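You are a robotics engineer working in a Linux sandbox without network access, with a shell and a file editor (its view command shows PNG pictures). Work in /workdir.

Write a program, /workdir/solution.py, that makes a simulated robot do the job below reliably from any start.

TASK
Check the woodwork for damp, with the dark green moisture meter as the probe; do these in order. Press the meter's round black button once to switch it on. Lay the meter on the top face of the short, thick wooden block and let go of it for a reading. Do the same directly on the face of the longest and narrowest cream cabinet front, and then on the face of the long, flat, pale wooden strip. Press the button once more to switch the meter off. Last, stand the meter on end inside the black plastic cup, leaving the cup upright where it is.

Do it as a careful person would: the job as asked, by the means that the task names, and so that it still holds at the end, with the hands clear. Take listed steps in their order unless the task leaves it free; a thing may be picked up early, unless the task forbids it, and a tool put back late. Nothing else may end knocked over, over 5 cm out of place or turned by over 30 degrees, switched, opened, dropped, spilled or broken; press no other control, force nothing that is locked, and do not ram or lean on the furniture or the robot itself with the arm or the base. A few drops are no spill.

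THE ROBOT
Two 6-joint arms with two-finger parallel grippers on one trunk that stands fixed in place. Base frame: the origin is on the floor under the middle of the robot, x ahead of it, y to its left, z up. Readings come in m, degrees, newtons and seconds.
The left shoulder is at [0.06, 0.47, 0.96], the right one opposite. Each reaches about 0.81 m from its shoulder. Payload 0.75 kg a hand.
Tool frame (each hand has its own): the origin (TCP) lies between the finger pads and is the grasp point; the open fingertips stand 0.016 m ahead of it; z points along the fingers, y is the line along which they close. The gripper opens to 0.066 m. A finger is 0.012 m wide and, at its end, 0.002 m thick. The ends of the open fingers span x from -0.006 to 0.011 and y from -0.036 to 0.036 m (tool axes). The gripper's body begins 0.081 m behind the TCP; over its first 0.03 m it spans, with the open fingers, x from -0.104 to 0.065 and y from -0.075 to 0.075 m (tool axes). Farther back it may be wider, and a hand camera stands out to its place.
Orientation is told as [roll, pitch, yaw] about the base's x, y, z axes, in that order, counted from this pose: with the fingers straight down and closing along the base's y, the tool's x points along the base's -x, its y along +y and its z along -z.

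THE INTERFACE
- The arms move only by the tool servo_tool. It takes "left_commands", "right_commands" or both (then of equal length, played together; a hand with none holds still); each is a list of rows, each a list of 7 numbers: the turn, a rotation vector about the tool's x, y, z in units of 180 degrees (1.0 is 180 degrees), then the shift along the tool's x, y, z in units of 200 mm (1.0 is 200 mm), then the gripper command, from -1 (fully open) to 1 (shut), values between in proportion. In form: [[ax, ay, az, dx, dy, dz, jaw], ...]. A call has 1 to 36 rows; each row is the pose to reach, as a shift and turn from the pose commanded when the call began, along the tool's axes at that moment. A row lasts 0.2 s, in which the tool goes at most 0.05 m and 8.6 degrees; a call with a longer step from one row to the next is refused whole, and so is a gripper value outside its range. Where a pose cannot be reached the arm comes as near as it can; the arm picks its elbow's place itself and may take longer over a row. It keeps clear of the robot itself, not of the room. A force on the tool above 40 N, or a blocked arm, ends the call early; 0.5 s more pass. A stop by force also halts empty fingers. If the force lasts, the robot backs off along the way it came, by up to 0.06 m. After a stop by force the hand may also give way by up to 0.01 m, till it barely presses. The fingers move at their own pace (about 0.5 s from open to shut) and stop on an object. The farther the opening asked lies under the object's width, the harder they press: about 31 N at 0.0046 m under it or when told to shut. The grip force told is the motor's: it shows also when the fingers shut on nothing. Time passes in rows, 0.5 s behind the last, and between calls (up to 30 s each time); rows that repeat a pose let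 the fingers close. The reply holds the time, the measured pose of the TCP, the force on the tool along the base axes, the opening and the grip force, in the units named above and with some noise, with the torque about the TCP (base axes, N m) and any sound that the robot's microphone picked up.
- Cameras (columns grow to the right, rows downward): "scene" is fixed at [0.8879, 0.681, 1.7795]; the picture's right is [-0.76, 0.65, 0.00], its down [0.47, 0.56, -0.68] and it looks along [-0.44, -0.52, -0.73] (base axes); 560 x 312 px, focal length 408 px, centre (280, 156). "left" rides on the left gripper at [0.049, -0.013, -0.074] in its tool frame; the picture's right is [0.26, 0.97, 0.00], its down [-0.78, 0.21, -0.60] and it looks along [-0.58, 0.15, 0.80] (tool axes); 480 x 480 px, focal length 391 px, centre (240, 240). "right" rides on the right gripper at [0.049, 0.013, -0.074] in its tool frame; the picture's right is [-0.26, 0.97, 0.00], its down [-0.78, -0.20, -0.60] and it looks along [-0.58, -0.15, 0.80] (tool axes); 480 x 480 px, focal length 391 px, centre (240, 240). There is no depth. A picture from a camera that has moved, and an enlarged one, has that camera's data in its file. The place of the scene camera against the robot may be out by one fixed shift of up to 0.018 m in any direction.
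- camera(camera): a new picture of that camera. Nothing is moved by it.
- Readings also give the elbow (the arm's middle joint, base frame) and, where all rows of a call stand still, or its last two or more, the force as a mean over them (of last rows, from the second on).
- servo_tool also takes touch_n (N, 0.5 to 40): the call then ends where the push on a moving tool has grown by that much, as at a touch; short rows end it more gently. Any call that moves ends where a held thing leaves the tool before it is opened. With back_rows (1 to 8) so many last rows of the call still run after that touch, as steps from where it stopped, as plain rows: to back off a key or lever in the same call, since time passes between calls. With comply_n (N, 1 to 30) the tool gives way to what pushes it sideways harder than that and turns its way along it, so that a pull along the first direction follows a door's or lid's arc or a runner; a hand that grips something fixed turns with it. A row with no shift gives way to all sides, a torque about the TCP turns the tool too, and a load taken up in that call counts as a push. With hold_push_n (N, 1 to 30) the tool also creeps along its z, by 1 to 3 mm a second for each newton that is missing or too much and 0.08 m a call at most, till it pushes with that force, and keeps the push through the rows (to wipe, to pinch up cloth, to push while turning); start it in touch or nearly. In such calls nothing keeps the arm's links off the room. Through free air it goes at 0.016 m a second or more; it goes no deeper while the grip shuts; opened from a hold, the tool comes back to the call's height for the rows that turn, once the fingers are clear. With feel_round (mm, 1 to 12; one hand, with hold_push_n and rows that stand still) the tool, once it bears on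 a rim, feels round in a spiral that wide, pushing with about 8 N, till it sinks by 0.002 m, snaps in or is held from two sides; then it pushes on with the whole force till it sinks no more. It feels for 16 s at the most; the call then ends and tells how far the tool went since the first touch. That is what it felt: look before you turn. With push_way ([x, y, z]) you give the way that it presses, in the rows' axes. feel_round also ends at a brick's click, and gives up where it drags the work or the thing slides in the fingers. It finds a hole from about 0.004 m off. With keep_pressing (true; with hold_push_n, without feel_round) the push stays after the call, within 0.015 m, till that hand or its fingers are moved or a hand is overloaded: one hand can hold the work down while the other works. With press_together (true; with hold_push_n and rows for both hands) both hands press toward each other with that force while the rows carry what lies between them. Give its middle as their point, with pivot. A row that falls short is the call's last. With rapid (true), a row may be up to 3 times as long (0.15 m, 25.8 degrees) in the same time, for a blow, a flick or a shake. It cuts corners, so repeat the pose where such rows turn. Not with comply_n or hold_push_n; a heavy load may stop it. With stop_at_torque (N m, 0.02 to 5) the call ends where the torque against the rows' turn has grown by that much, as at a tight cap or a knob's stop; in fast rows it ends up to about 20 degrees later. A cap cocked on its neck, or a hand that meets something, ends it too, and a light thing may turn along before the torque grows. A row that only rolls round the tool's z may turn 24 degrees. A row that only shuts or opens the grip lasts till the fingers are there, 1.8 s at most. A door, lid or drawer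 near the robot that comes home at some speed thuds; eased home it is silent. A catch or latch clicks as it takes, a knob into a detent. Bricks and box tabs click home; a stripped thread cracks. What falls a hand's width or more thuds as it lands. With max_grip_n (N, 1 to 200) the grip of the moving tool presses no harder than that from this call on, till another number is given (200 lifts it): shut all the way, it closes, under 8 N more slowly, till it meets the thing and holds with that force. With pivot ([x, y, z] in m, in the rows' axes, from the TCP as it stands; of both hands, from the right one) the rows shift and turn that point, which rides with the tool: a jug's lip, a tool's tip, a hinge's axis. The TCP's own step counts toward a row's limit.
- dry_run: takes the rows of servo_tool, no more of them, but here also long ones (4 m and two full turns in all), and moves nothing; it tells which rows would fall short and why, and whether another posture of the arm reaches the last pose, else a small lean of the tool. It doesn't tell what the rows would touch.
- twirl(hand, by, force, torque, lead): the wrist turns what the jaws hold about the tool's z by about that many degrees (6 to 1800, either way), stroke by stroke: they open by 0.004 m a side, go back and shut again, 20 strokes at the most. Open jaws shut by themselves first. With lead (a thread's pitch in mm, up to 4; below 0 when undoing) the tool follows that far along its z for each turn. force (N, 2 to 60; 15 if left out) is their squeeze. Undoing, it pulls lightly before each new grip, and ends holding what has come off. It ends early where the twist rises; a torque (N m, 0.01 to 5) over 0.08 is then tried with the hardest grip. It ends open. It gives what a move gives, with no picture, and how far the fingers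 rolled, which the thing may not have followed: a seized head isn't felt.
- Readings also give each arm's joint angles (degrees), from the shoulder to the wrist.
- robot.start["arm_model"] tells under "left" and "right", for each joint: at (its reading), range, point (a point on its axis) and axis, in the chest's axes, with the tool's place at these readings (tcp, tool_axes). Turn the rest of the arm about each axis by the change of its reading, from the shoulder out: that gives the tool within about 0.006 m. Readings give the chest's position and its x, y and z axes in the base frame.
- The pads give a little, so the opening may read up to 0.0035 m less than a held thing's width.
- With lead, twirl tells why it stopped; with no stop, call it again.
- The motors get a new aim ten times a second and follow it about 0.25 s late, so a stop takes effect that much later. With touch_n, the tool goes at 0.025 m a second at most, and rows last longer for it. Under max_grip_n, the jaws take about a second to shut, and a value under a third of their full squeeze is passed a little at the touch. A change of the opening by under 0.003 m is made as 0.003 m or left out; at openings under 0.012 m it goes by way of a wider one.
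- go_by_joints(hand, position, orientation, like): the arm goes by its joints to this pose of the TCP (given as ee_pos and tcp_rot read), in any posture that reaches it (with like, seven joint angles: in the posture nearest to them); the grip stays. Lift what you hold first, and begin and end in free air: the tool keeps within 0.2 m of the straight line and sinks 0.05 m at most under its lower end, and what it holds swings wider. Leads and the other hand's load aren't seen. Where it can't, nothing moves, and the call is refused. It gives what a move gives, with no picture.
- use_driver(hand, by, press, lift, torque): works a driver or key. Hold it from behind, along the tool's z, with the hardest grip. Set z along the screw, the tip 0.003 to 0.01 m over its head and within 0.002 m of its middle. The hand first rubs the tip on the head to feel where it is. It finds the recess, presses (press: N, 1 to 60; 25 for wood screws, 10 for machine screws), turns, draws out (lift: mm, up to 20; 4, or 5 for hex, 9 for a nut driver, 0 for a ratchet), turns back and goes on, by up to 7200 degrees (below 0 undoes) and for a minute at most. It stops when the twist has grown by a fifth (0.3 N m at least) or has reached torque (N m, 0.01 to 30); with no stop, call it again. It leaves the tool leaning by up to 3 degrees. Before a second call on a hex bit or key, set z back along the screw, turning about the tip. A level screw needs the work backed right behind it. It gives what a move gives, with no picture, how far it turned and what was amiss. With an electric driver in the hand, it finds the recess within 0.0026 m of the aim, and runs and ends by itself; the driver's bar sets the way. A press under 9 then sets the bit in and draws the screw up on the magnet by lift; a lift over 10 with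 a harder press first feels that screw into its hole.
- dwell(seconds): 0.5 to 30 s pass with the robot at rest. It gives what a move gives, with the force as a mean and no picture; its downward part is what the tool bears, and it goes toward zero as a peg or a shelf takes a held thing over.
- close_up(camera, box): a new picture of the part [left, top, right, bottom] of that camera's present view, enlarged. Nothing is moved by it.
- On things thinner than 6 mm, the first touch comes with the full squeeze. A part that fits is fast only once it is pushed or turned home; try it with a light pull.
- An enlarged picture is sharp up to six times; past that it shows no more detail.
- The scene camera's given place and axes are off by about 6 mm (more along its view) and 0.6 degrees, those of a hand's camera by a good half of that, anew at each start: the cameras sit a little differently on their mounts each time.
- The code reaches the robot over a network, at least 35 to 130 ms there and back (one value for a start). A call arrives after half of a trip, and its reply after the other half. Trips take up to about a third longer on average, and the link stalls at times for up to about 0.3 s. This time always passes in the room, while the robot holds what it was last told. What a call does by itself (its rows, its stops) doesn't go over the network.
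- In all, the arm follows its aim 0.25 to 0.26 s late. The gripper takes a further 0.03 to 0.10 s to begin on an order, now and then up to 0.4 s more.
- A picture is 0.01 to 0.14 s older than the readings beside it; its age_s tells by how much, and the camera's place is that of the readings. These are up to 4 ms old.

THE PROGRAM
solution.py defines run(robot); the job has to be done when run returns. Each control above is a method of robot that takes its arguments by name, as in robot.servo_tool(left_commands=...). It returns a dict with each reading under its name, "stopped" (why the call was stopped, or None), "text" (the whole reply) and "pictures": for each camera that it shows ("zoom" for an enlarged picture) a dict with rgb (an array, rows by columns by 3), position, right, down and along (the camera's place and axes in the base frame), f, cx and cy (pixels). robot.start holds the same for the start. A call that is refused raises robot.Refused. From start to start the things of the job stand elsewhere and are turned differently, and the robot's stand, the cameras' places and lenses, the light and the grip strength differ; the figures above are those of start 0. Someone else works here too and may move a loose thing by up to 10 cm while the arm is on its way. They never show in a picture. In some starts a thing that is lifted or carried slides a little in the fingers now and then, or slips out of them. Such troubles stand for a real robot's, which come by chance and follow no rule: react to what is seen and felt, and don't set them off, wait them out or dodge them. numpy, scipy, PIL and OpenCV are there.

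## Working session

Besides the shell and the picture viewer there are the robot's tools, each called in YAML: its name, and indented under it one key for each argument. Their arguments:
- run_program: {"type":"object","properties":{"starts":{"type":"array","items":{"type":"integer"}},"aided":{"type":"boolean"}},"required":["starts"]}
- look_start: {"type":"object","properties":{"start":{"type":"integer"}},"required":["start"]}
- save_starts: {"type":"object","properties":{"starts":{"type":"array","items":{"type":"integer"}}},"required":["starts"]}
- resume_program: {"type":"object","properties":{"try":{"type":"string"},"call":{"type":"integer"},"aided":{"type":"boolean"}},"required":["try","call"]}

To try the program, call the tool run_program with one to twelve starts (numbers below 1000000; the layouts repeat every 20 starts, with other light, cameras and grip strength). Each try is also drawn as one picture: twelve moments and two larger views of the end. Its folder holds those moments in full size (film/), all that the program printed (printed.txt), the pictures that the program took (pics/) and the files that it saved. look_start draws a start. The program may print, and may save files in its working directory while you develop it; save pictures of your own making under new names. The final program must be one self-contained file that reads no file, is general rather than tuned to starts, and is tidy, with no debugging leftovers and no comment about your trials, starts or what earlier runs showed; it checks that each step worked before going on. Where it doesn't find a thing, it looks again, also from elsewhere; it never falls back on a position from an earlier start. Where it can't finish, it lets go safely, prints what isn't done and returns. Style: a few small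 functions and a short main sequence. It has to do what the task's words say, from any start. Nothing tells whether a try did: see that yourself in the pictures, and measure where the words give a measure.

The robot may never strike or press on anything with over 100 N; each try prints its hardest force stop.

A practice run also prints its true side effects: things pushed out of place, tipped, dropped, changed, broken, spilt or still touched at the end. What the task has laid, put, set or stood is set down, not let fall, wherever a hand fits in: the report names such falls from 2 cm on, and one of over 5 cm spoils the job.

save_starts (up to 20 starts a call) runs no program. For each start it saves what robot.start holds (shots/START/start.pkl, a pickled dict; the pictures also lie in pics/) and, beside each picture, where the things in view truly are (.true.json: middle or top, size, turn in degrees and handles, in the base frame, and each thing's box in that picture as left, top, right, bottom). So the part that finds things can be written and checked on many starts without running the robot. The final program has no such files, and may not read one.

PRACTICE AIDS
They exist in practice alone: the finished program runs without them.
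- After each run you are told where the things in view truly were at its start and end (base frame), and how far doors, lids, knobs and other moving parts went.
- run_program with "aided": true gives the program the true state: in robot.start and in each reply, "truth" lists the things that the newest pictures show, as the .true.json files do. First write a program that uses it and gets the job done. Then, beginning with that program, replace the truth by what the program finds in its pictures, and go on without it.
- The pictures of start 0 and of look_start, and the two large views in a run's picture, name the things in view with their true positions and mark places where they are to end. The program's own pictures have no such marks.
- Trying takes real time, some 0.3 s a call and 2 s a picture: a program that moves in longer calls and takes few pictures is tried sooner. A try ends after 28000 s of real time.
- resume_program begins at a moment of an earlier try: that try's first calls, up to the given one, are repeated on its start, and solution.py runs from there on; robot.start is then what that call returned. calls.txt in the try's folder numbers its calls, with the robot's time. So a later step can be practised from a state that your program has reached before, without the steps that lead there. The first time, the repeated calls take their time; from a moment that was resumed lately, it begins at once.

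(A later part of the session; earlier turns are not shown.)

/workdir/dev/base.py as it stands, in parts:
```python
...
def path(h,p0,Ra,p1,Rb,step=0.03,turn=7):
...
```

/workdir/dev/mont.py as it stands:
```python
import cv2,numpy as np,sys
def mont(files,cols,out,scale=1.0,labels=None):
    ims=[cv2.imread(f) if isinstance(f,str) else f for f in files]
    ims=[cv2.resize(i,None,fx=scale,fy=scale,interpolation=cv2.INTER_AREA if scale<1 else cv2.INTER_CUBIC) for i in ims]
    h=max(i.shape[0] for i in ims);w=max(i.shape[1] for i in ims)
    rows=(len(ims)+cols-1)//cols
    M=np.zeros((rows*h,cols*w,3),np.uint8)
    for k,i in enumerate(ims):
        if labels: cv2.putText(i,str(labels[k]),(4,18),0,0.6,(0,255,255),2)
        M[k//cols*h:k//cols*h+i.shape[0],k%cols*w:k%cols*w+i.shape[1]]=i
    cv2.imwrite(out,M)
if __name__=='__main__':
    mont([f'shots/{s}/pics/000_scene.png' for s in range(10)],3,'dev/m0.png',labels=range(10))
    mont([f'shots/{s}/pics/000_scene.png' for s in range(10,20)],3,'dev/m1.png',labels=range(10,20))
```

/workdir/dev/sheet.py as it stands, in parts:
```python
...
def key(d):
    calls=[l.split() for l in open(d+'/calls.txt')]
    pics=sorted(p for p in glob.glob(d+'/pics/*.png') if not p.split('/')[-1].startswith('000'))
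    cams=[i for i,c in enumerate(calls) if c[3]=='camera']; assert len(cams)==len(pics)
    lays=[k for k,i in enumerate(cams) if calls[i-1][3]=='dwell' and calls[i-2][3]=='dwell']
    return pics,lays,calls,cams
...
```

run_program:
  starts: [305,306,307,308,309,310,311,312,315,317,319,321]

```text
start 305: the program ran to its end; ended at 499 s after 293 calls; force stops 3, the hardest at 40 N; side effects: none; picture: runs/040_start305/film.png
truly, at the start (base frame, m): moisture meter button middle [0.443, -0.235, 0.889], slid to -0.0 (shut 0.0, open 0.004); moisture meter middle [0.456, -0.229, 0.871], turned -65.0 degrees; glued corner block middle [0.663, -0.247, 0.877], turned 124.0 degrees; narrow cabinet front middle [0.455, 0.228, 0.848], turned 88.0 degrees; maple stile middle [0.468, 0.08, 0.859], turned 89.0 degrees; black plastic cup middle [0.605, -0.129, 0.887], turned 90.0 degrees; right hinge arm middle [0.366, -0.289, 0.89], turned to -0.0 degrees (shut 0.0, open 80.0); short cabinet front middle [0.521, 0.142, 0.829], turned 89.0 degrees
truly, at the end (base frame, m): moisture meter button middle [0.587, -0.13, 0.917], slid to -0.0 (shut 0.0, open 0.004); moisture meter middle [0.605, -0.13, 0.903], turned 90.0 degrees; glued corner block middle [0.663, -0.247, 0.877], turned 124.0 degrees; narrow cabinet front middle [0.455, 0.228, 0.848], turned 88.0 degrees; maple stile middle [0.468, 0.08, 0.859], turned 89.0 degrees; black plastic cup middle [0.605, -0.129, 0.887], turned 90.0 degrees; right hinge arm middle [0.366, -0.289, 0.89], turned to -0.0 degrees (shut 0.0, open 80.0); left hinge arm middle [0.37, -0.67, 0.89], turned to -0.0 degrees (shut 0.0, open 80.0)
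truly, parts that move: moisture meter button slides from 0 (shut) to 4 (open) mm: -0 at the start, -0 to -0 on the way, -0 at the end; right hinge arm turns from 0 (shut) to 80 (open) degrees: -0 at the start, -0 to -0 on the way, -0 at the end; left hinge arm turns from 0 (shut) to 80 (open) degrees: -0 at the start, -0 to -0 on the way, -0 at the end
Trouble with standing the meter in the cup: the meter slipped from the fingers.

start 306: the program ran to its end; ended at 518 s after 307 calls; force stops 0; side effects: none; picture: runs/040_start306/film.png
truly, at the start (base frame, m): moisture meter button middle [0.394, -0.344, 0.889], slid to -0.0 (shut 0.0, open 0.004); moisture meter middle [0.404, -0.354, 0.871], turned -136.0 degrees; glued corner block middle [0.723, -0.318, 0.877], turned 152.0 degrees; narrow cabinet front middle [0.405, 0.128, 0.848], turned 88.0 degrees; maple stile middle [0.418, -0.02, 0.859], turned 89.0 degrees; black plastic cup middle [0.555, -0.229, 0.887], turned 90.0 degrees; right hinge arm middle [0.316, -0.389, 0.89], turned to -0.0 degrees (shut 0.0, open 80.0); hinged cabinet front middle [0.553, -0.585, 0.85], turned 91.0 degrees
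truly, at the end (base frame, m): moisture meter button middle [0.551, -0.244, 0.917], slid to -0.0 (shut 0.0, open 0.004); moisture meter middle [0.557, -0.227, 0.903], turned 159.0 degrees; glued corner block middle [0.723, -0.318, 0.877], turned 152.0 degrees; narrow cabinet front middle [0.405, 0.128, 0.848], turned 88.0 degrees; maple stile middle [0.418, -0.02, 0.859], turned 89.0 degrees; black plastic cup middle [0.557, -0.228, 0.887], turned 90.0 degrees; right hinge arm middle [0.316, -0.389, 0.89], turned to -0.0 degrees (shut 0.0, open 80.0); left hinge arm middle [0.32, -0.77, 0.89], turned to -0.0 degrees (shut 0.0, open 80.0); hinged cabinet front middle [0.553, -0.585, 0.85], turned 91.0 degrees; plain cabinet front middle [0.526, -0.605, 0.829], turned 89.0 degrees
truly, parts that move: moisture meter button slides from 0 (shut) to 4 (open) mm: -0 at the start, -0 to -0 on the way, -0 at the end; right hinge arm turns from 0 (shut) to 80 (open) degrees: -0 at the start, -0 to -0 on the way, -0 at the end; left hinge arm turns from 0 (shut) to 80 (open) degrees: -0 at the start, -0 to -0 on the way, -0 at the end
Trouble with the reading on the block: the meter does not lie well on the block.

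start 307: the program ran to its end; ended at 474 s after 272 calls; force stops 0; side effects: none; picture: runs/040_start307/film.png
truly, at the start (base frame, m): moisture meter button middle [0.465, -0.211, 0.889], slid to -0.0 (shut 0.0, open 0.004); moisture meter middle [0.466, -0.225, 0.871], turned -176.0 degrees; glued corner block middle [0.646, -0.255, 0.877], turned 87.0 degrees; narrow cabinet front middle [0.405, 0.228, 0.848], turned 88.0 degrees; maple stile middle [0.418, 0.08, 0.859], turned 89.0 degrees; black plastic cup middle [0.555, -0.129, 0.887], turned 90.0 degrees; right hinge arm middle [0.316, -0.289, 0.89], turned to -0.0 degrees (shut 0.0, open 80.0); short cabinet front middle [0.471, 0.142, 0.829], turned 89.0 degrees
truly, at the end (base frame, m): moisture meter button middle [0.538, -0.125, 0.889], slid to -0.0 (shut 0.0, open 0.004); moisture meter middle [0.555, -0.131, 0.903], turned -110.0 degrees; glued corner block middle [0.646, -0.255, 0.877], turned 87.0 degrees; narrow cabinet front middle [0.405, 0.228, 0.848], turned 88.0 degrees; maple stile middle [0.418, 0.081, 0.859], turned 89.0 degrees; black plastic cup middle [0.555, -0.131, 0.887], turned 90.0 degrees; right hinge arm middle [0.316, -0.289, 0.89], turned to -0.0 degrees (shut 0.0, open 80.0); left hinge arm middle [0.32, -0.67, 0.89], turned to -0.0 degrees (shut 0.0, open 80.0); plain cabinet front middle [0.526, -0.505, 0.829], turned 89.0 degrees; hinged cabinet front middle [0.553, -0.485, 0.85], turned 91.0 degrees
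truly, parts that move: moisture meter button slides from 0 (shut) to 4 (open) mm: -0 at the start, -0 to -0 on the way, -0 at the end; right hinge arm turns from 0 (shut) to 80 (open) degrees: -0 at the start, -0 to -0 on the way, -0 at the end; left hinge arm turns from 0 (shut) to 80 (open) degrees: -0 at the start, -0 to -0 on the way, -0 at the end

start 308: the program ran to its end; ended at 499 s after 301 calls; force stops 0; side effects: none; picture: runs/040_start308/film.png
truly, at the start (base frame, m): moisture meter button middle [0.399, -0.315, 0.89], slid to -0.0 (shut 0.0, open 0.004); moisture meter middle [0.39, -0.327, 0.873], turned 142.0 degrees; glued corner block middle [0.646, -0.375, 0.877], turned 161.0 degrees; narrow cabinet front middle [0.405, 0.128, 0.848], turned 88.0 degrees; maple stile middle [0.418, -0.019, 0.859], turned 89.0 degrees; black plastic cup middle [0.555, -0.228, 0.887], turned 90.0 degrees; right hinge arm middle [0.317, -0.389, 0.89], turned to -0.0 degrees (shut 0.0, open 80.0); hinged cabinet front middle [0.553, -0.585, 0.85], turned 91.0 degrees; plain cabinet front middle [0.526, -0.605, 0.829], turned 89.0 degrees
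truly, at the end (base frame, m): moisture meter button middle [0.546, -0.243, 0.917], slid to -0.0 (shut 0.0, open 0.004); moisture meter middle [0.555, -0.227, 0.903], turned 150.0 degrees; glued corner block middle [0.646, -0.375, 0.877], turned 161.0 degrees; narrow cabinet front middle [0.405, 0.128, 0.848], turned 88.0 degrees; maple stile middle [0.418, -0.02, 0.859], turned 89.0 degrees; black plastic cup middle [0.555, -0.227, 0.887], turned 90.0 degrees; right hinge arm middle [0.317, -0.389, 0.89], turned to -0.0 degrees (shut 0.0, open 80.0); left hinge arm middle [0.321, -0.77, 0.89], turned to -0.0 degrees (shut 0.0, open 80.0); hinged cabinet front middle [0.553, -0.585, 0.85], turned 91.0 degrees; plain cabinet front middle [0.526, -0.605, 0.829], turned 89.0 degrees
truly, parts that move: moisture meter button slides from 0 (shut) to 4 (open) mm: -0 at the start, -0 to -0 on the way, -0 at the end; right hinge arm turns from 0 (shut) to 80 (open) degrees: -0 at the start, -0 to -0 on the way, -0 at the end; left hinge arm turns from 0 (shut) to 80 (open) degrees: -0 at the start, -0 to -0 on the way, -0 at the end
Trouble with the reading on the block: the meter slipped from the fingers.

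start 309: the program ran to its end; ended at 448 s after 265 calls; force stops 0; side effects: none; picture: runs/040_start309/film.png
truly, at the start (base frame, m): moisture meter button middle [0.452, -0.257, 0.889], slid to -0.0 (shut 0.0, open 0.004); moisture meter middle [0.466, -0.253, 0.871], turned -72.0 degrees; glued corner block middle [0.695, -0.244, 0.877], turned 128.0 degrees; narrow cabinet front middle [0.405, 0.228, 0.848], turned 88.0 degrees; maple stile middle [0.418, 0.081, 0.859], turned 89.0 degrees; black plastic cup middle [0.555, -0.128, 0.887], turned 90.0 degrees; right hinge arm middle [0.317, -0.289, 0.89], turned to -0.0 degrees (shut 0.0, open 80.0); short cabinet front middle [0.471, 0.142, 0.829], turned 89.0 degrees
truly, at the end (base frame, m): moisture meter button middle [0.537, -0.129, 0.917], slid to -0.0 (shut 0.0, open 0.004); moisture meter middle [0.555, -0.128, 0.903], turned 91.0 degrees; glued corner block middle [0.695, -0.244, 0.877], turned 128.0 degrees; narrow cabinet front middle [0.405, 0.228, 0.848], turned 88.0 degrees; maple stile middle [0.418, 0.081, 0.859], turned 89.0 degrees; black plastic cup middle [0.555, -0.128, 0.887], turned 90.0 degrees; right hinge arm middle [0.317, -0.289, 0.89], turned to -0.0 degrees (shut 0.0, open 80.0); left hinge arm middle [0.321, -0.67, 0.89], turned to -0.0 degrees (shut 0.0, open 80.0); plain cabinet front middle [0.526, -0.505, 0.829], turned 89.0 degrees; hinged cabinet front middle [0.553, -0.485, 0.85], turned 91.0 degrees
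truly, parts that move: moisture meter button slides from 0 (shut) to 4 (open) mm: -0 at the start, -0 to -0 on the way, -0 at the end; right hinge arm turns from 0 (shut) to 80 (open) degrees: -0 at the start, -0 to -0 on the way, -0 at the end; left hinge arm turns from 0 (shut) to 80 (open) degrees: -0 at the start, -0 to -0 on the way, -0 at the end

start 310: the program ran to its end; ended at 462 s after 277 calls; force stops 0; side effects: none; picture: runs/040_start310/film.png
truly, at the start (base frame, m): moisture meter button middle [0.438, -0.228, 0.889], slid to -0.0 (shut 0.0, open 0.004); moisture meter middle [0.452, -0.232, 0.871], turned -108.0 degrees; glued corner block middle [0.744, -0.269, 0.877], turned 25.0 degrees; narrow cabinet front middle [0.455, 0.228, 0.848], turned 88.0 degrees; maple stile middle [0.468, 0.08, 0.859], turned 89.0 degrees; black plastic cup middle [0.605, -0.129, 0.887], turned 90.0 degrees; right hinge arm middle [0.366, -0.289, 0.89], turned to -0.0 degrees (shut 0.0, open 80.0); short cabinet front middle [0.521, 0.142, 0.829], turned 89.0 degrees
truly, at the end (base frame, m): moisture meter button middle [0.592, -0.13, 0.917], slid to -0.0 (shut 0.0, open 0.004); moisture meter middle [0.61, -0.13, 0.903], turned 91.0 degrees; glued corner block middle [0.743, -0.27, 0.877], turned 26.0 degrees; narrow cabinet front middle [0.455, 0.228, 0.848], turned 88.0 degrees; maple stile middle [0.466, 0.08, 0.859], turned 88.0 degrees; black plastic cup middle [0.608, -0.129, 0.887], turned 91.0 degrees; right hinge arm middle [0.366, -0.289, 0.89], turned to -0.0 degrees (shut 0.0, open 80.0); left hinge arm middle [0.37, -0.67, 0.89], turned to -0.0 degrees (shut 0.0, open 80.0)
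truly, parts that move: moisture meter button slides from 0 (shut) to 4 (open) mm: -0 at the start, -0 to -0 on the way, -0 at the end; right hinge arm turns from 0 (shut) to 80 (open) degrees: -0 at the start, -0 to -0 on the way, -0 at the end; left hinge arm turns from 0 (shut) to 80 (open) degrees: -0 at the start, -0 to -0 on the way, -0 at the end

start 311: the program ran to its end; ended at 456 s after 274 calls; force stops 0; side effects: none; picture: runs/040_start311/film.png
truly, at the start (base frame, m): moisture meter button middle [0.523, -0.384, 0.889], slid to -0.0 (shut 0.0, open 0.004); moisture meter middle [0.513, -0.395, 0.871], turned 137.0 degrees; glued corner block middle [0.683, -0.363, 0.877], turned 167.0 degrees; narrow cabinet front middle [0.405, 0.078, 0.848], turned 88.0 degrees; maple stile middle [0.418, -0.069, 0.859], turned 89.0 degrees; black plastic cup middle [0.555, -0.278, 0.887], turned 90.0 degrees; right hinge arm middle [0.317, -0.439, 0.89], turned to -0.0 degrees (shut 0.0, open 80.0); hinged cabinet front middle [0.553, -0.635, 0.85], turned 91.0 degrees; plain cabinet front middle [0.526, -0.655, 0.829], turned 89.0 degrees
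truly, at the end (base frame, m): moisture meter button middle [0.545, -0.263, 0.889], slid to -0.0 (shut 0.0, open 0.004); moisture meter middle [0.554, -0.279, 0.903], turned -150.0 degrees; glued corner block middle [0.683, -0.363, 0.877], turned 167.0 degrees; narrow cabinet front middle [0.405, 0.078, 0.848], turned 88.0 degrees; maple stile middle [0.418, -0.069, 0.859], turned 89.0 degrees; black plastic cup middle [0.554, -0.279, 0.887], turned 90.0 degrees; right hinge arm middle [0.317, -0.439, 0.89], turned to -0.0 degrees (shut 0.0, open 80.0); left hinge arm middle [0.321, -0.82, 0.89], turned to -0.0 degrees (shut 0.0, open 80.0)
truly, parts that move: moisture meter button slides from 0 (shut) to 4 (open) mm: -0 at the start, -0 to -0 on the way, -0 at the end; right hinge arm turns from 0 (shut) to 80 (open) degrees: -0 at the start, -0 to -0 on the way, -0 at the end; left hinge arm turns from 0 (shut) to 80 (open) degrees: -0 at the start, -0 to -0 on the way, -0 at the end

start 312: the program ran to its end; ended at 531 s after 318 calls; force stops 0; side effects: none; picture: runs/040_start312/film.png
truly, at the start (base frame, m): moisture meter button middle [0.423, -0.27, 0.889], slid to -0.0 (shut 0.0, open 0.004); moisture meter middle [0.409, -0.273, 0.871], turned 103.0 degrees; glued corner block middle [0.723, -0.332, 0.877], turned 4.0 degrees; narrow cabinet front middle [0.405, 0.178, 0.848], turned 88.0 degrees; maple stile middle [0.418, 0.03, 0.859], turned 89.0 degrees; black plastic cup middle [0.555, -0.179, 0.887], turned 90.0 degrees; right hinge arm middle [0.316, -0.339, 0.89], turned to -0.0 degrees (shut 0.0, open 80.0); hinged cabinet front middle [0.553, -0.535, 0.85], turned 91.0 degrees; plain cabinet front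 middle [0.526, -0.555, 0.829], turned 89.0 degrees
truly, at the end (base frame, m): moisture meter button middle [0.541, -0.172, 0.889], slid to -0.0 (shut 0.0, open 0.004); moisture meter middle [0.557, -0.181, 0.903], turned -119.0 degrees; glued corner block middle [0.723, -0.332, 0.877], turned 4.0 degrees; narrow cabinet front middle [0.405, 0.178, 0.848], turned 88.0 degrees; maple stile middle [0.418, 0.03, 0.859], turned 89.0 degrees; black plastic cup middle [0.557, -0.18, 0.887], turned 89.0 degrees; right hinge arm middle [0.316, -0.339, 0.89], turned to -0.0 degrees (shut 0.0, open 80.0); left hinge arm middle [0.32, -0.72, 0.89], turned to -0.0 degrees (shut 0.0, open 80.0); plain cabinet front middle [0.526, -0.555, 0.829], turned 89.0 degrees; hinged cabinet front middle [0.553, -0.535, 0.85], turned 91.0 degrees
truly, parts that move: moisture meter button slides from 0 (shut) to 4 (open) mm: -0 at the start, -0 to -0 on the way, -0 at the end; right hinge arm turns from 0 (shut) to 80 (open) degrees: -0 at the start, -0 to -0 on the way, -0 at the end; left hinge arm turns from 0 (shut) to 80 (open) degrees: -0 at the start, -0 to -0 on the way, -0 at the end
Trouble with the reading on the block: the meter slipped from the fingers.
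Trouble with standing the meter in the cup: the meter slipped from the fingers.

start 315: the program ran to its end; ended at 483 s after 272 calls; force stops 0; side effects: none; picture: runs/040_start315/film.png
truly, at the start (base frame, m): moisture meter button middle [0.4, -0.265, 0.889], slid to -0.0 (shut 0.0, open 0.004); moisture meter middle [0.413, -0.258, 0.871], turned -63.0 degrees; glued corner block middle [0.703, -0.21, 0.877], turned -174.0 degrees; narrow cabinet front middle [0.405, 0.228, 0.848], turned 88.0 degrees; maple stile middle [0.418, 0.08, 0.859], turned 89.0 degrees; black plastic cup middle [0.555, -0.129, 0.887], turned 90.0 degrees; right hinge arm middle [0.316, -0.289, 0.89], turned to -0.0 degrees (shut 0.0, open 80.0); short cabinet front middle [0.471, 0.142, 0.829], turned 89.0 degrees
truly, at the end (base frame, m): moisture meter button middle [0.543, -0.129, 0.917], slid to -0.0 (shut 0.0, open 0.004); moisture meter middle [0.561, -0.129, 0.903], turned 90.0 degrees; glued corner block middle [0.703, -0.21, 0.877], turned -174.0 degrees; narrow cabinet front middle [0.405, 0.228, 0.848], turned 88.0 degrees; maple stile middle [0.418, 0.08, 0.859], turned 89.0 degrees; black plastic cup middle [0.559, -0.129, 0.887], turned 91.0 degrees; right hinge arm middle [0.316, -0.289, 0.89], turned to -0.0 degrees (shut 0.0, open 80.0); left hinge arm middle [0.32, -0.67, 0.89], turned to -0.0 degrees (shut 0.0, open 80.0); plain cabinet front middle [0.526, -0.505, 0.829], turned 89.0 degrees; hinged cabinet front middle [0.553, -0.485, 0.85], turned 91.0 degrees
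truly, parts that move: moisture meter button slides from 0 (shut) to 4 (open) mm: -0 at the start, -0 to -0 on the way, -0 at the end; right hinge arm turns from 0 (shut) to 80 (open) degrees: -0 at the start, -0 to -0 on the way, -0 at the end; left hinge arm turns from 0 (shut) to 80 (open) degrees: -0 at the start, -0 to -0 on the way, -0 at the end

start 317: the program ran to its end; ended at 488 s after 275 calls; force stops 0; side effects: none; picture: runs/040_start317/film.png
truly, at the start (base frame, m): moisture meter button middle [0.528, -0.28, 0.889], slid to -0.0 (shut 0.0, open 0.004); moisture meter middle [0.514, -0.277, 0.871], turned 78.0 degrees; glued corner block middle [0.704, -0.324, 0.877], turned -171.0 degrees; narrow cabinet front middle [0.455, 0.178, 0.848], turned 88.0 degrees; maple stile middle [0.468, 0.03, 0.859], turned 89.0 degrees; black plastic cup middle [0.605, -0.179, 0.887], turned 90.0 degrees; right hinge arm middle [0.366, -0.339, 0.89], turned to -0.0 degrees (shut 0.0, open 80.0)
truly, at the end (base frame, m): moisture meter button middle [0.586, -0.177, 0.889], slid to -0.0 (shut 0.0, open 0.004); moisture meter middle [0.604, -0.18, 0.903], turned -100.0 degrees; glued corner block middle [0.704, -0.324, 0.877], turned -171.0 degrees; narrow cabinet front middle [0.455, 0.178, 0.848], turned 88.0 degrees; maple stile middle [0.468, 0.03, 0.859], turned 89.0 degrees; black plastic cup middle [0.604, -0.18, 0.887], turned 90.0 degrees; right hinge arm middle [0.366, -0.339, 0.89], turned to -0.0 degrees (shut 0.0, open 80.0); left hinge arm middle [0.37, -0.72, 0.89], turned to -0.0 degrees (shut 0.0, open 80.0)
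truly, parts that move: moisture meter button slides from 0 (shut) to 4 (open) mm: -0 at the start, -0 to -0 on the way, -0 at the end; right hinge arm turns from 0 (shut) to 80 (open) degrees: -0 at the start, -0 to -0 on the way, -0 at the end; left hinge arm turns from 0 (shut) to 80 (open) degrees: -0 at the start, -0 to -0 on the way, -0 at the end

start 319: the program ran to its end; ended at 469 s after 280 calls; force stops 0; side effects: none; picture: runs/040_start319/film.png
truly, at the start (base frame, m): moisture meter button middle [0.522, -0.256, 0.889], slid to -0.0 (shut 0.0, open 0.004); moisture meter middle [0.536, -0.256, 0.871], turned -90.0 degrees; glued corner block middle [0.754, -0.274, 0.877], turned -171.0 degrees; narrow cabinet front middle [0.405, 0.228, 0.848], turned 88.0 degrees; maple stile middle [0.418, 0.081, 0.859], turned 89.0 degrees; black plastic cup middle [0.555, -0.128, 0.887], turned 90.0 degrees; right hinge arm middle [0.317, -0.289, 0.89], turned to -0.0 degrees (shut 0.0, open 80.0); short cabinet front middle [0.471, 0.142, 0.829], turned 89.0 degrees
truly, at the end (base frame, m): moisture meter button middle [0.535, -0.129, 0.917], slid to -0.0 (shut 0.0, open 0.004); moisture meter middle [0.553, -0.129, 0.903], turned 91.0 degrees; glued corner block middle [0.752, -0.275, 0.877], turned -170.0 degrees; narrow cabinet front middle [0.405, 0.228, 0.848], turned 88.0 degrees; maple stile middle [0.418, 0.081, 0.859], turned 89.0 degrees; black plastic cup middle [0.554, -0.129, 0.887], turned 90.0 degrees; right hinge arm middle [0.317, -0.289, 0.89], turned to -0.0 degrees (shut 0.0, open 80.0); left hinge arm middle [0.321, -0.67, 0.89], turned to -0.0 degrees (shut 0.0, open 80.0); plain cabinet front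 middle [0.526, -0.505, 0.829], turned 89.0 degrees; hinged cabinet front middle [0.553, -0.485, 0.85], turned 91.0 degrees
truly, parts that move: moisture meter button slides from 0 (shut) to 4 (open) mm: -0 at the start, -0 to -0 on the way, -0 at the end; right hinge arm turns from 0 (shut) to 80 (open) degrees: -0 at the start, -0 to -0 on the way, -0 at the end; left hinge arm turns from 0 (shut) to 80 (open) degrees: -0 at the start, -0 to -0 on the way, -0 at the end

start 321: the program ran to its end; ended at 514 s after 303 calls; force stops 0; side effects: none; picture: runs/040_start321/film.png
truly, at the start (base frame, m): moisture meter button middle [0.409, -0.375, 0.889], slid to -0.0 (shut 0.0, open 0.004); moisture meter middle [0.423, -0.377, 0.871], turned -97.0 degrees; glued corner block middle [0.681, -0.377, 0.877], turned -21.0 degrees; narrow cabinet front middle [0.405, 0.078, 0.848], turned 88.0 degrees; maple stile middle [0.418, -0.07, 0.859], turned 89.0 degrees; black plastic cup middle [0.555, -0.279, 0.887], turned 90.0 degrees; right hinge arm middle [0.316, -0.439, 0.89], turned to -0.0 degrees (shut 0.0, open 80.0)
truly, at the end (base frame, m): moisture meter button middle [0.548, -0.293, 0.917], slid to -0.0 (shut 0.0, open 0.004); moisture meter middle [0.557, -0.278, 0.903], turned 149.0 degrees; glued corner block middle [0.681, -0.377, 0.877], turned -21.0 degrees; narrow cabinet front middle [0.405, 0.078, 0.848], turned 88.0 degrees; maple stile middle [0.418, -0.07, 0.859], turned 89.0 degrees; black plastic cup middle [0.557, -0.278, 0.887], turned 90.0 degrees; right hinge arm middle [0.316, -0.439, 0.89], turned to -0.0 degrees (shut 0.0, open 80.0); left hinge arm middle [0.32, -0.82, 0.89], turned to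 -0.0 degrees (shut 0.0, open 80.0)
truly, parts that move: moisture meter button slides from 0 (shut) to 4 (open) mm: -0 at the start, -0 to -0 on the way, -0 at the end; right hinge arm turns from 0 (shut) to 80 (open) degrees: -0 at the start, -0 to -0 on the way, -0 at the end; left hinge arm turns from 0 (shut) to 80 (open) degrees: -0 at the start, -0 to -0 on the way, -0 at the end
```

```bash
cd /workdir; python3 dev/sheet.py 040
```

```text
runs/040_start305 51 pictures; lays at [24, 28, 32, 37] after last lay 13 Trouble with standing the meter in the cup: the meter slipped from the fingers.

runs/040_start306 51 pictures; lays at [24, 28, 32, 36, 41] after last lay 9 Trouble with the reading on the block: the meter does not lie well on the block.

runs/040_start307 47 pictures; lays at [24, 28, 32, 37] after last lay 9 
runs/040_start308 50 pictures; lays at [27, 31, 35, 40] after last lay 9 Trouble with the reading on the block: the meter slipped from the fingers.

runs/040_start309 47 pictures; lays at [24, 28, 32, 37] after last lay 9 
runs/040_start310 47 pictures; lays at [24, 28, 32, 37] after last lay 9 
runs/040_start311 47 pictures; lays at [24, 28, 32, 37] after last lay 9 
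runs/040_start312 54 pictures; lays at [27, 31, 35, 40] after last lay 13 Trouble with the reading on the block: the meter slipped from the fingers.
Trouble with standing the meter in the cup: the meter slipped from the fingers.

runs/040_start315 47 pictures; lays at [24, 28, 32, 37] after last lay 9 
runs/040_start317 48 pictures; lays at [25, 29, 33, 38] after last lay 9 
runs/040_start319 47 pictures; lays at [24, 28, 32, 37] after last lay 9 
runs/040_start321 55 pictures; lays at [32, 36, 40, 45] after last lay 9 
```

View /workdir/dev/sheet0.png

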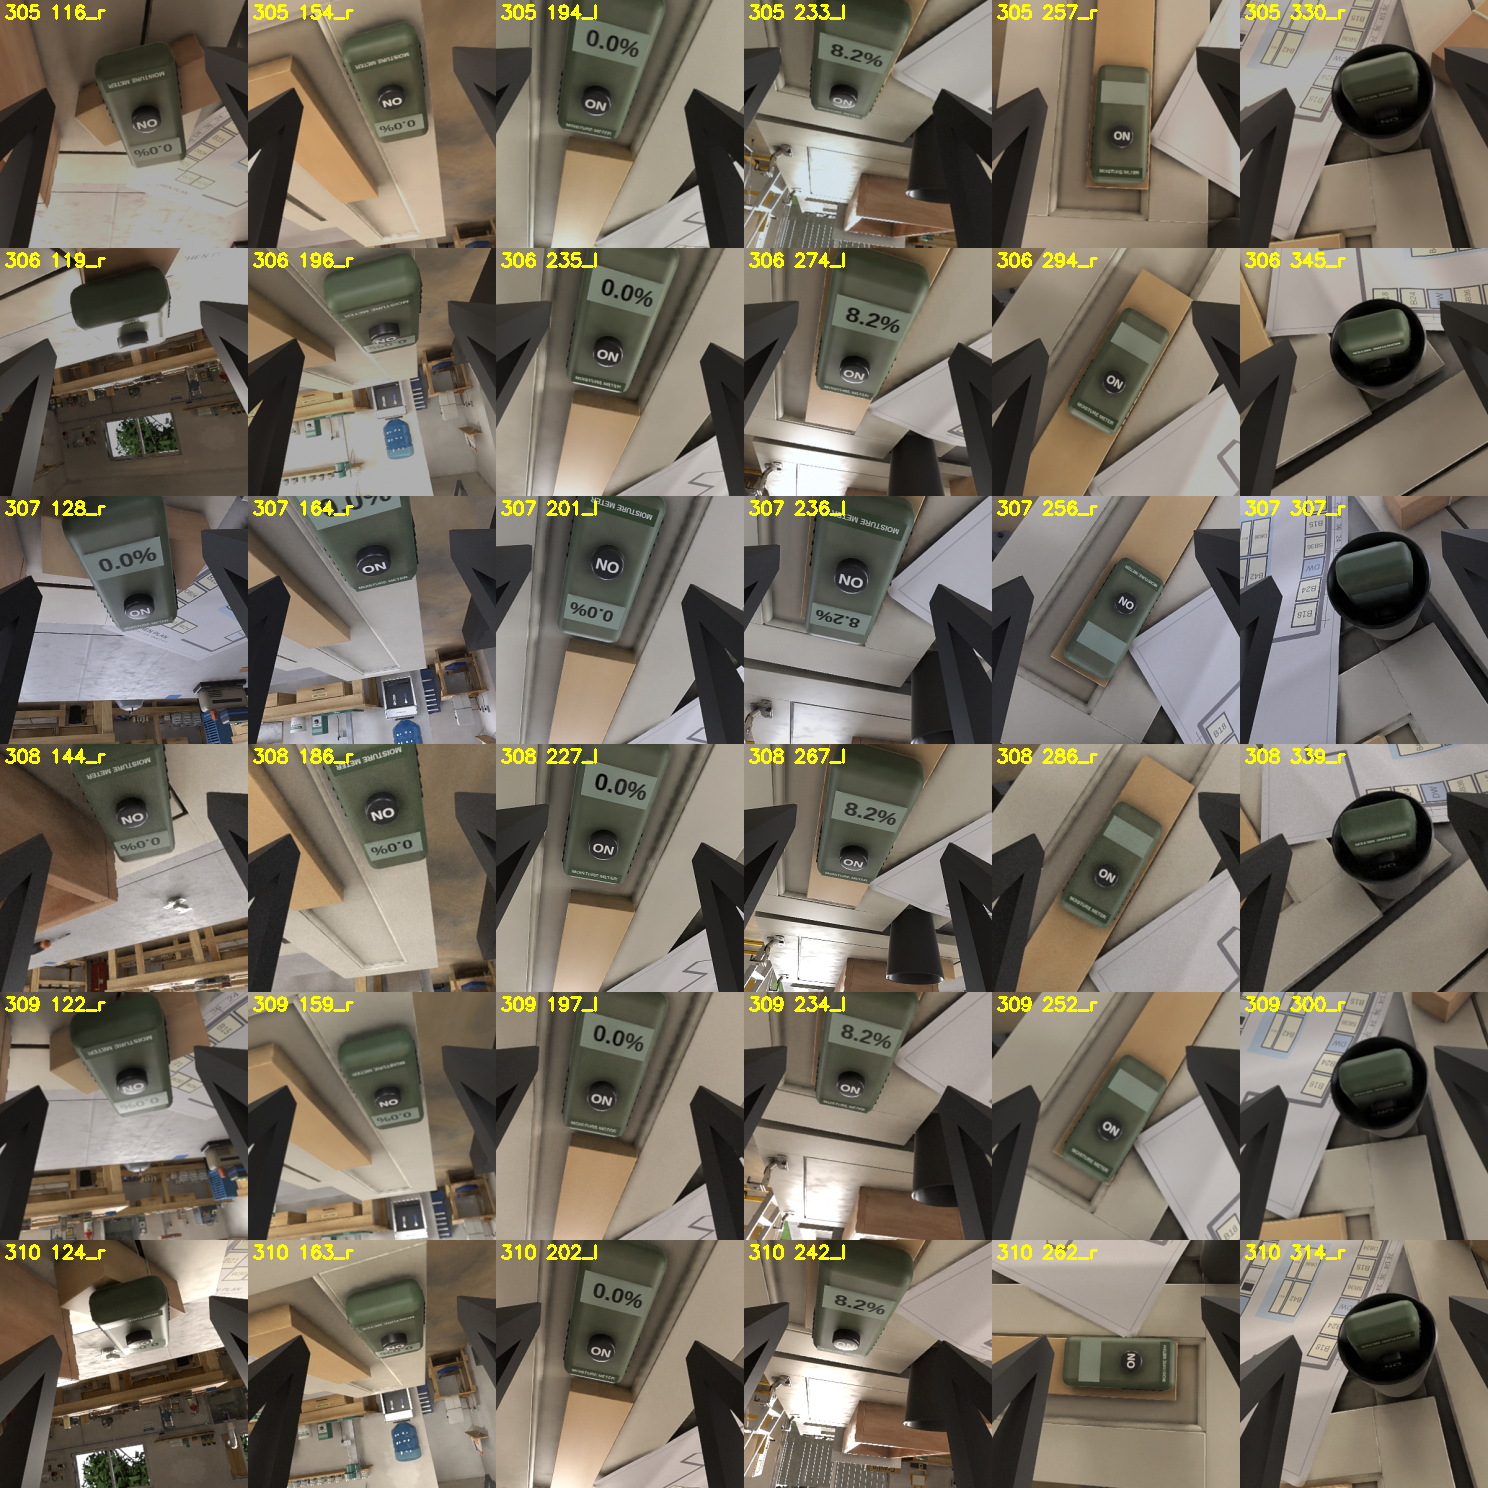

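View /workdir/dev/sheet1.png

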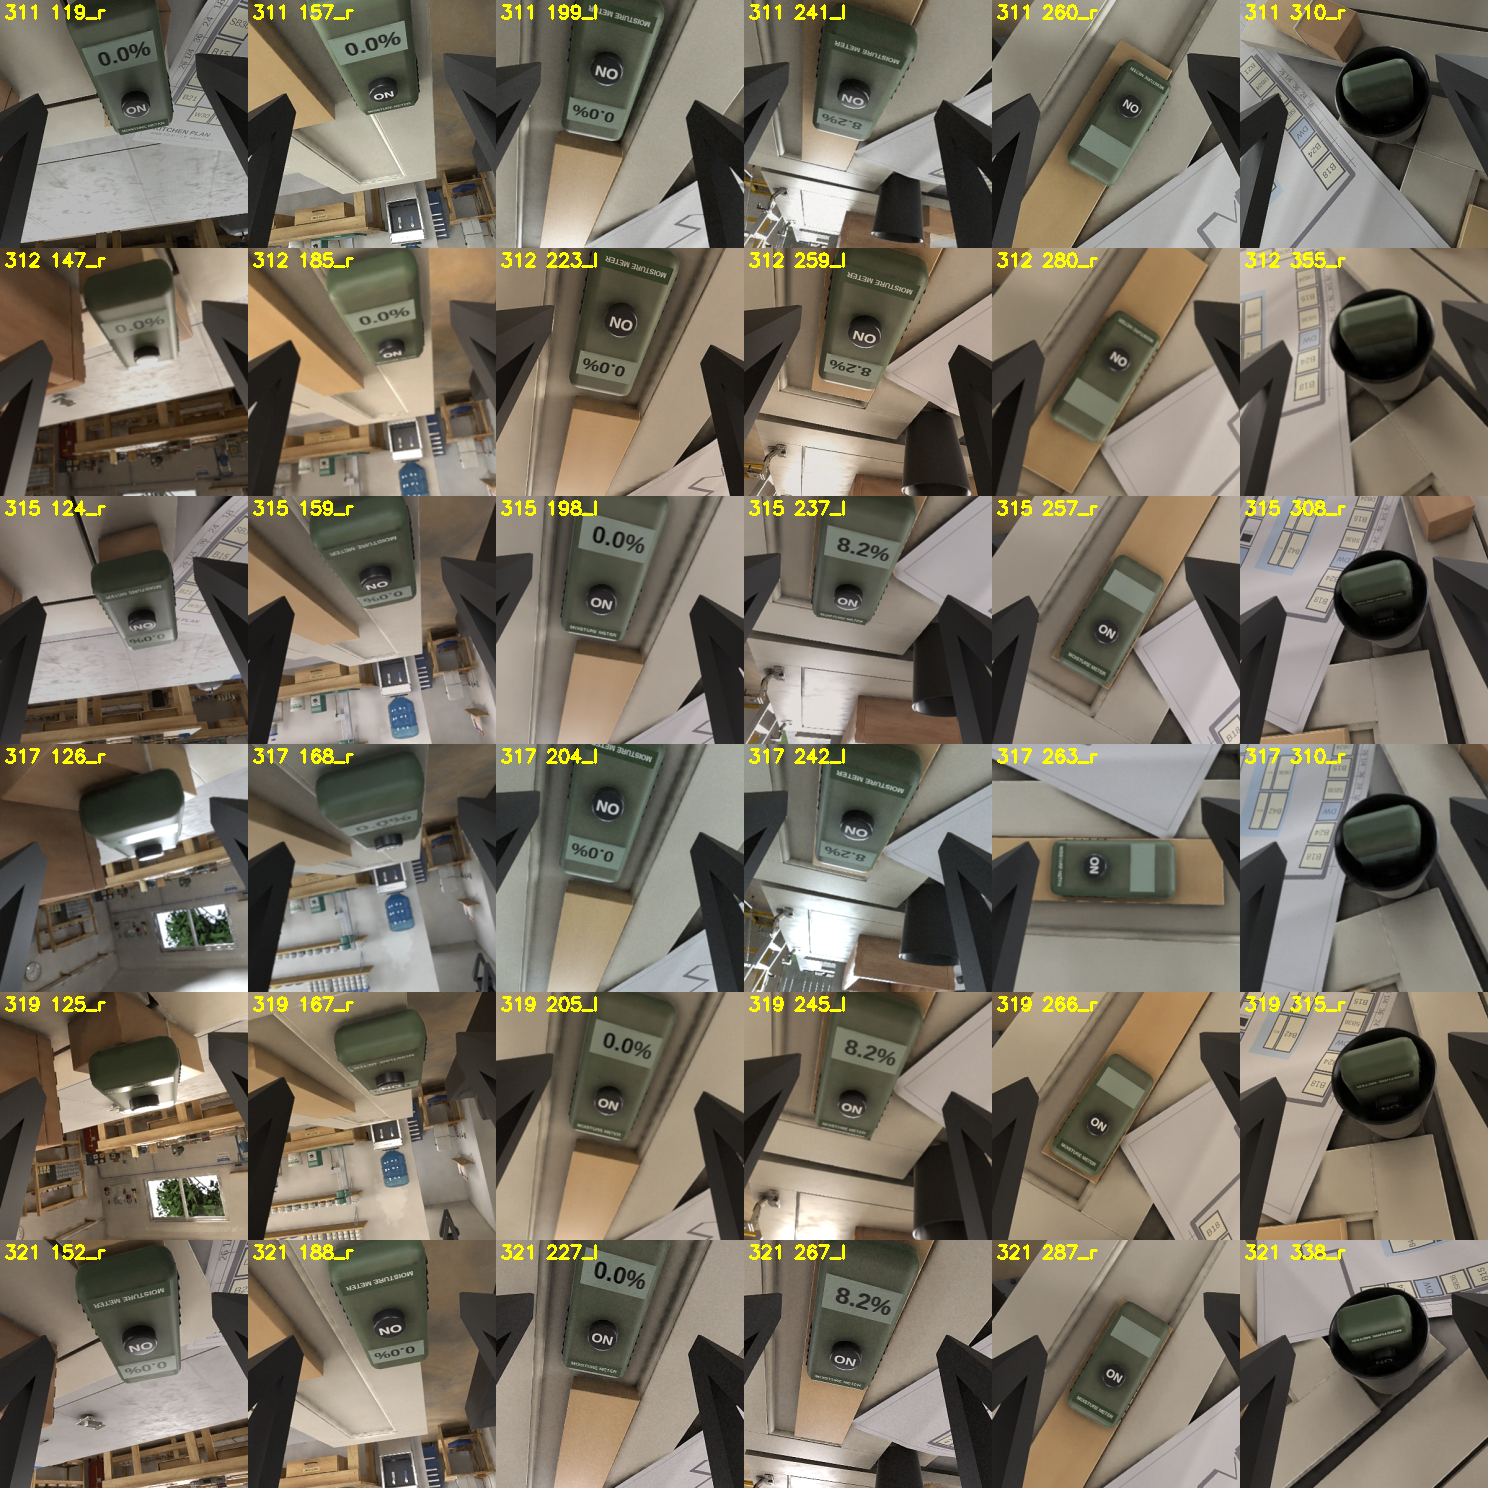

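```bash
cd /workdir; python3 - <<'E'
import sys; sys.path.insert(0,'dev')
from sheet import *
ims=[];lab=[]
def add(p,l):
    im=cv2.imread(p); ims.append(np.clip(im*(190/np.percentile(im,85)),0,255).astype('u1')); lab.append(l)
for d in sorted(glob.glob('runs/040_*')):
    pics,lays,calls,cams=key(d); add(pics[lays[-4]+1],d[-3:])
pics,lays,calls,cams=key('runs/040_start306')
for k in (21,23,24,25,27,28): add(pics[k],f'306 #{k}')
mont(ims,6,'dev/o.png',0.52,lab)
E
cmp solution.py runs/040_start321/solution.py && echo "solution.py is the file that was run"
```

```text
solution.py is the file that was run
```

View /workdir/dev/o.png

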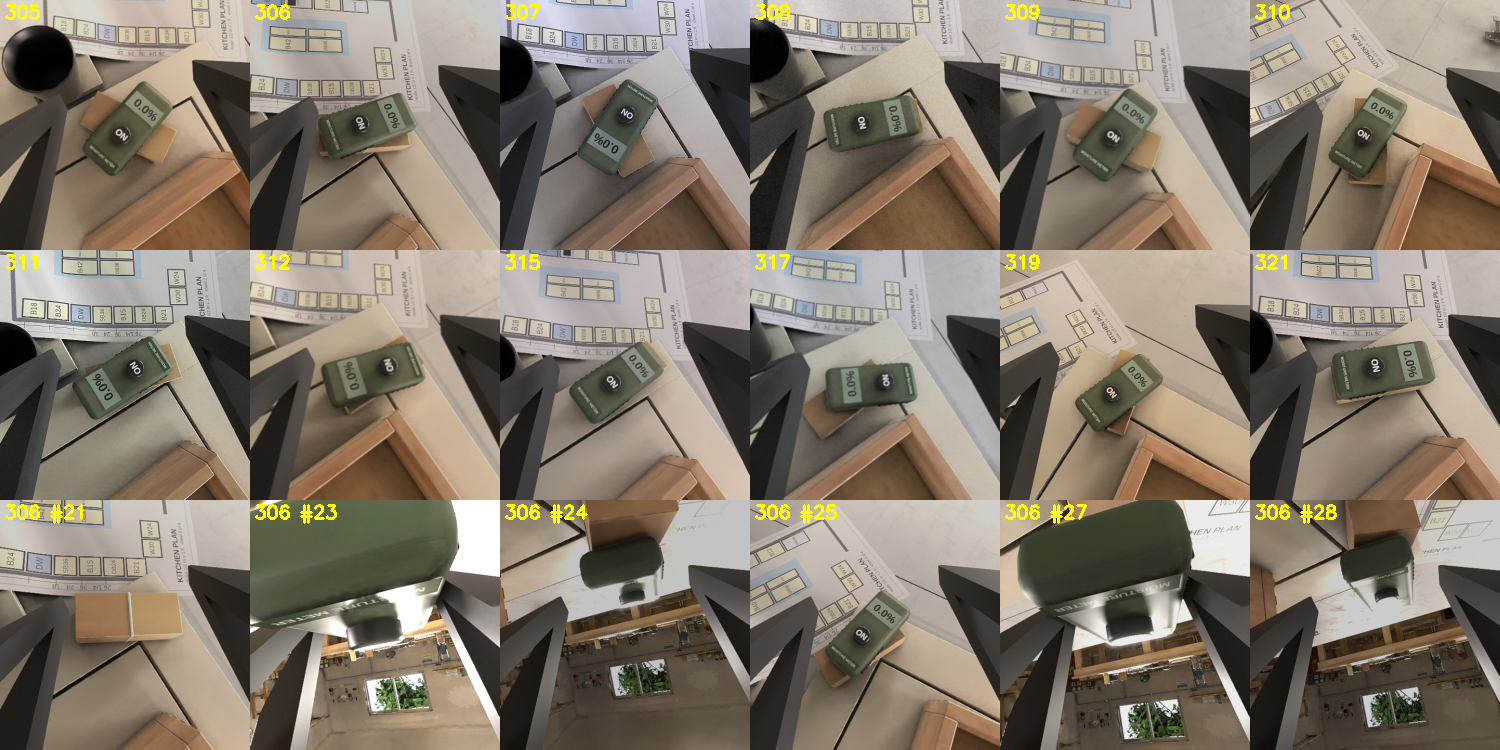

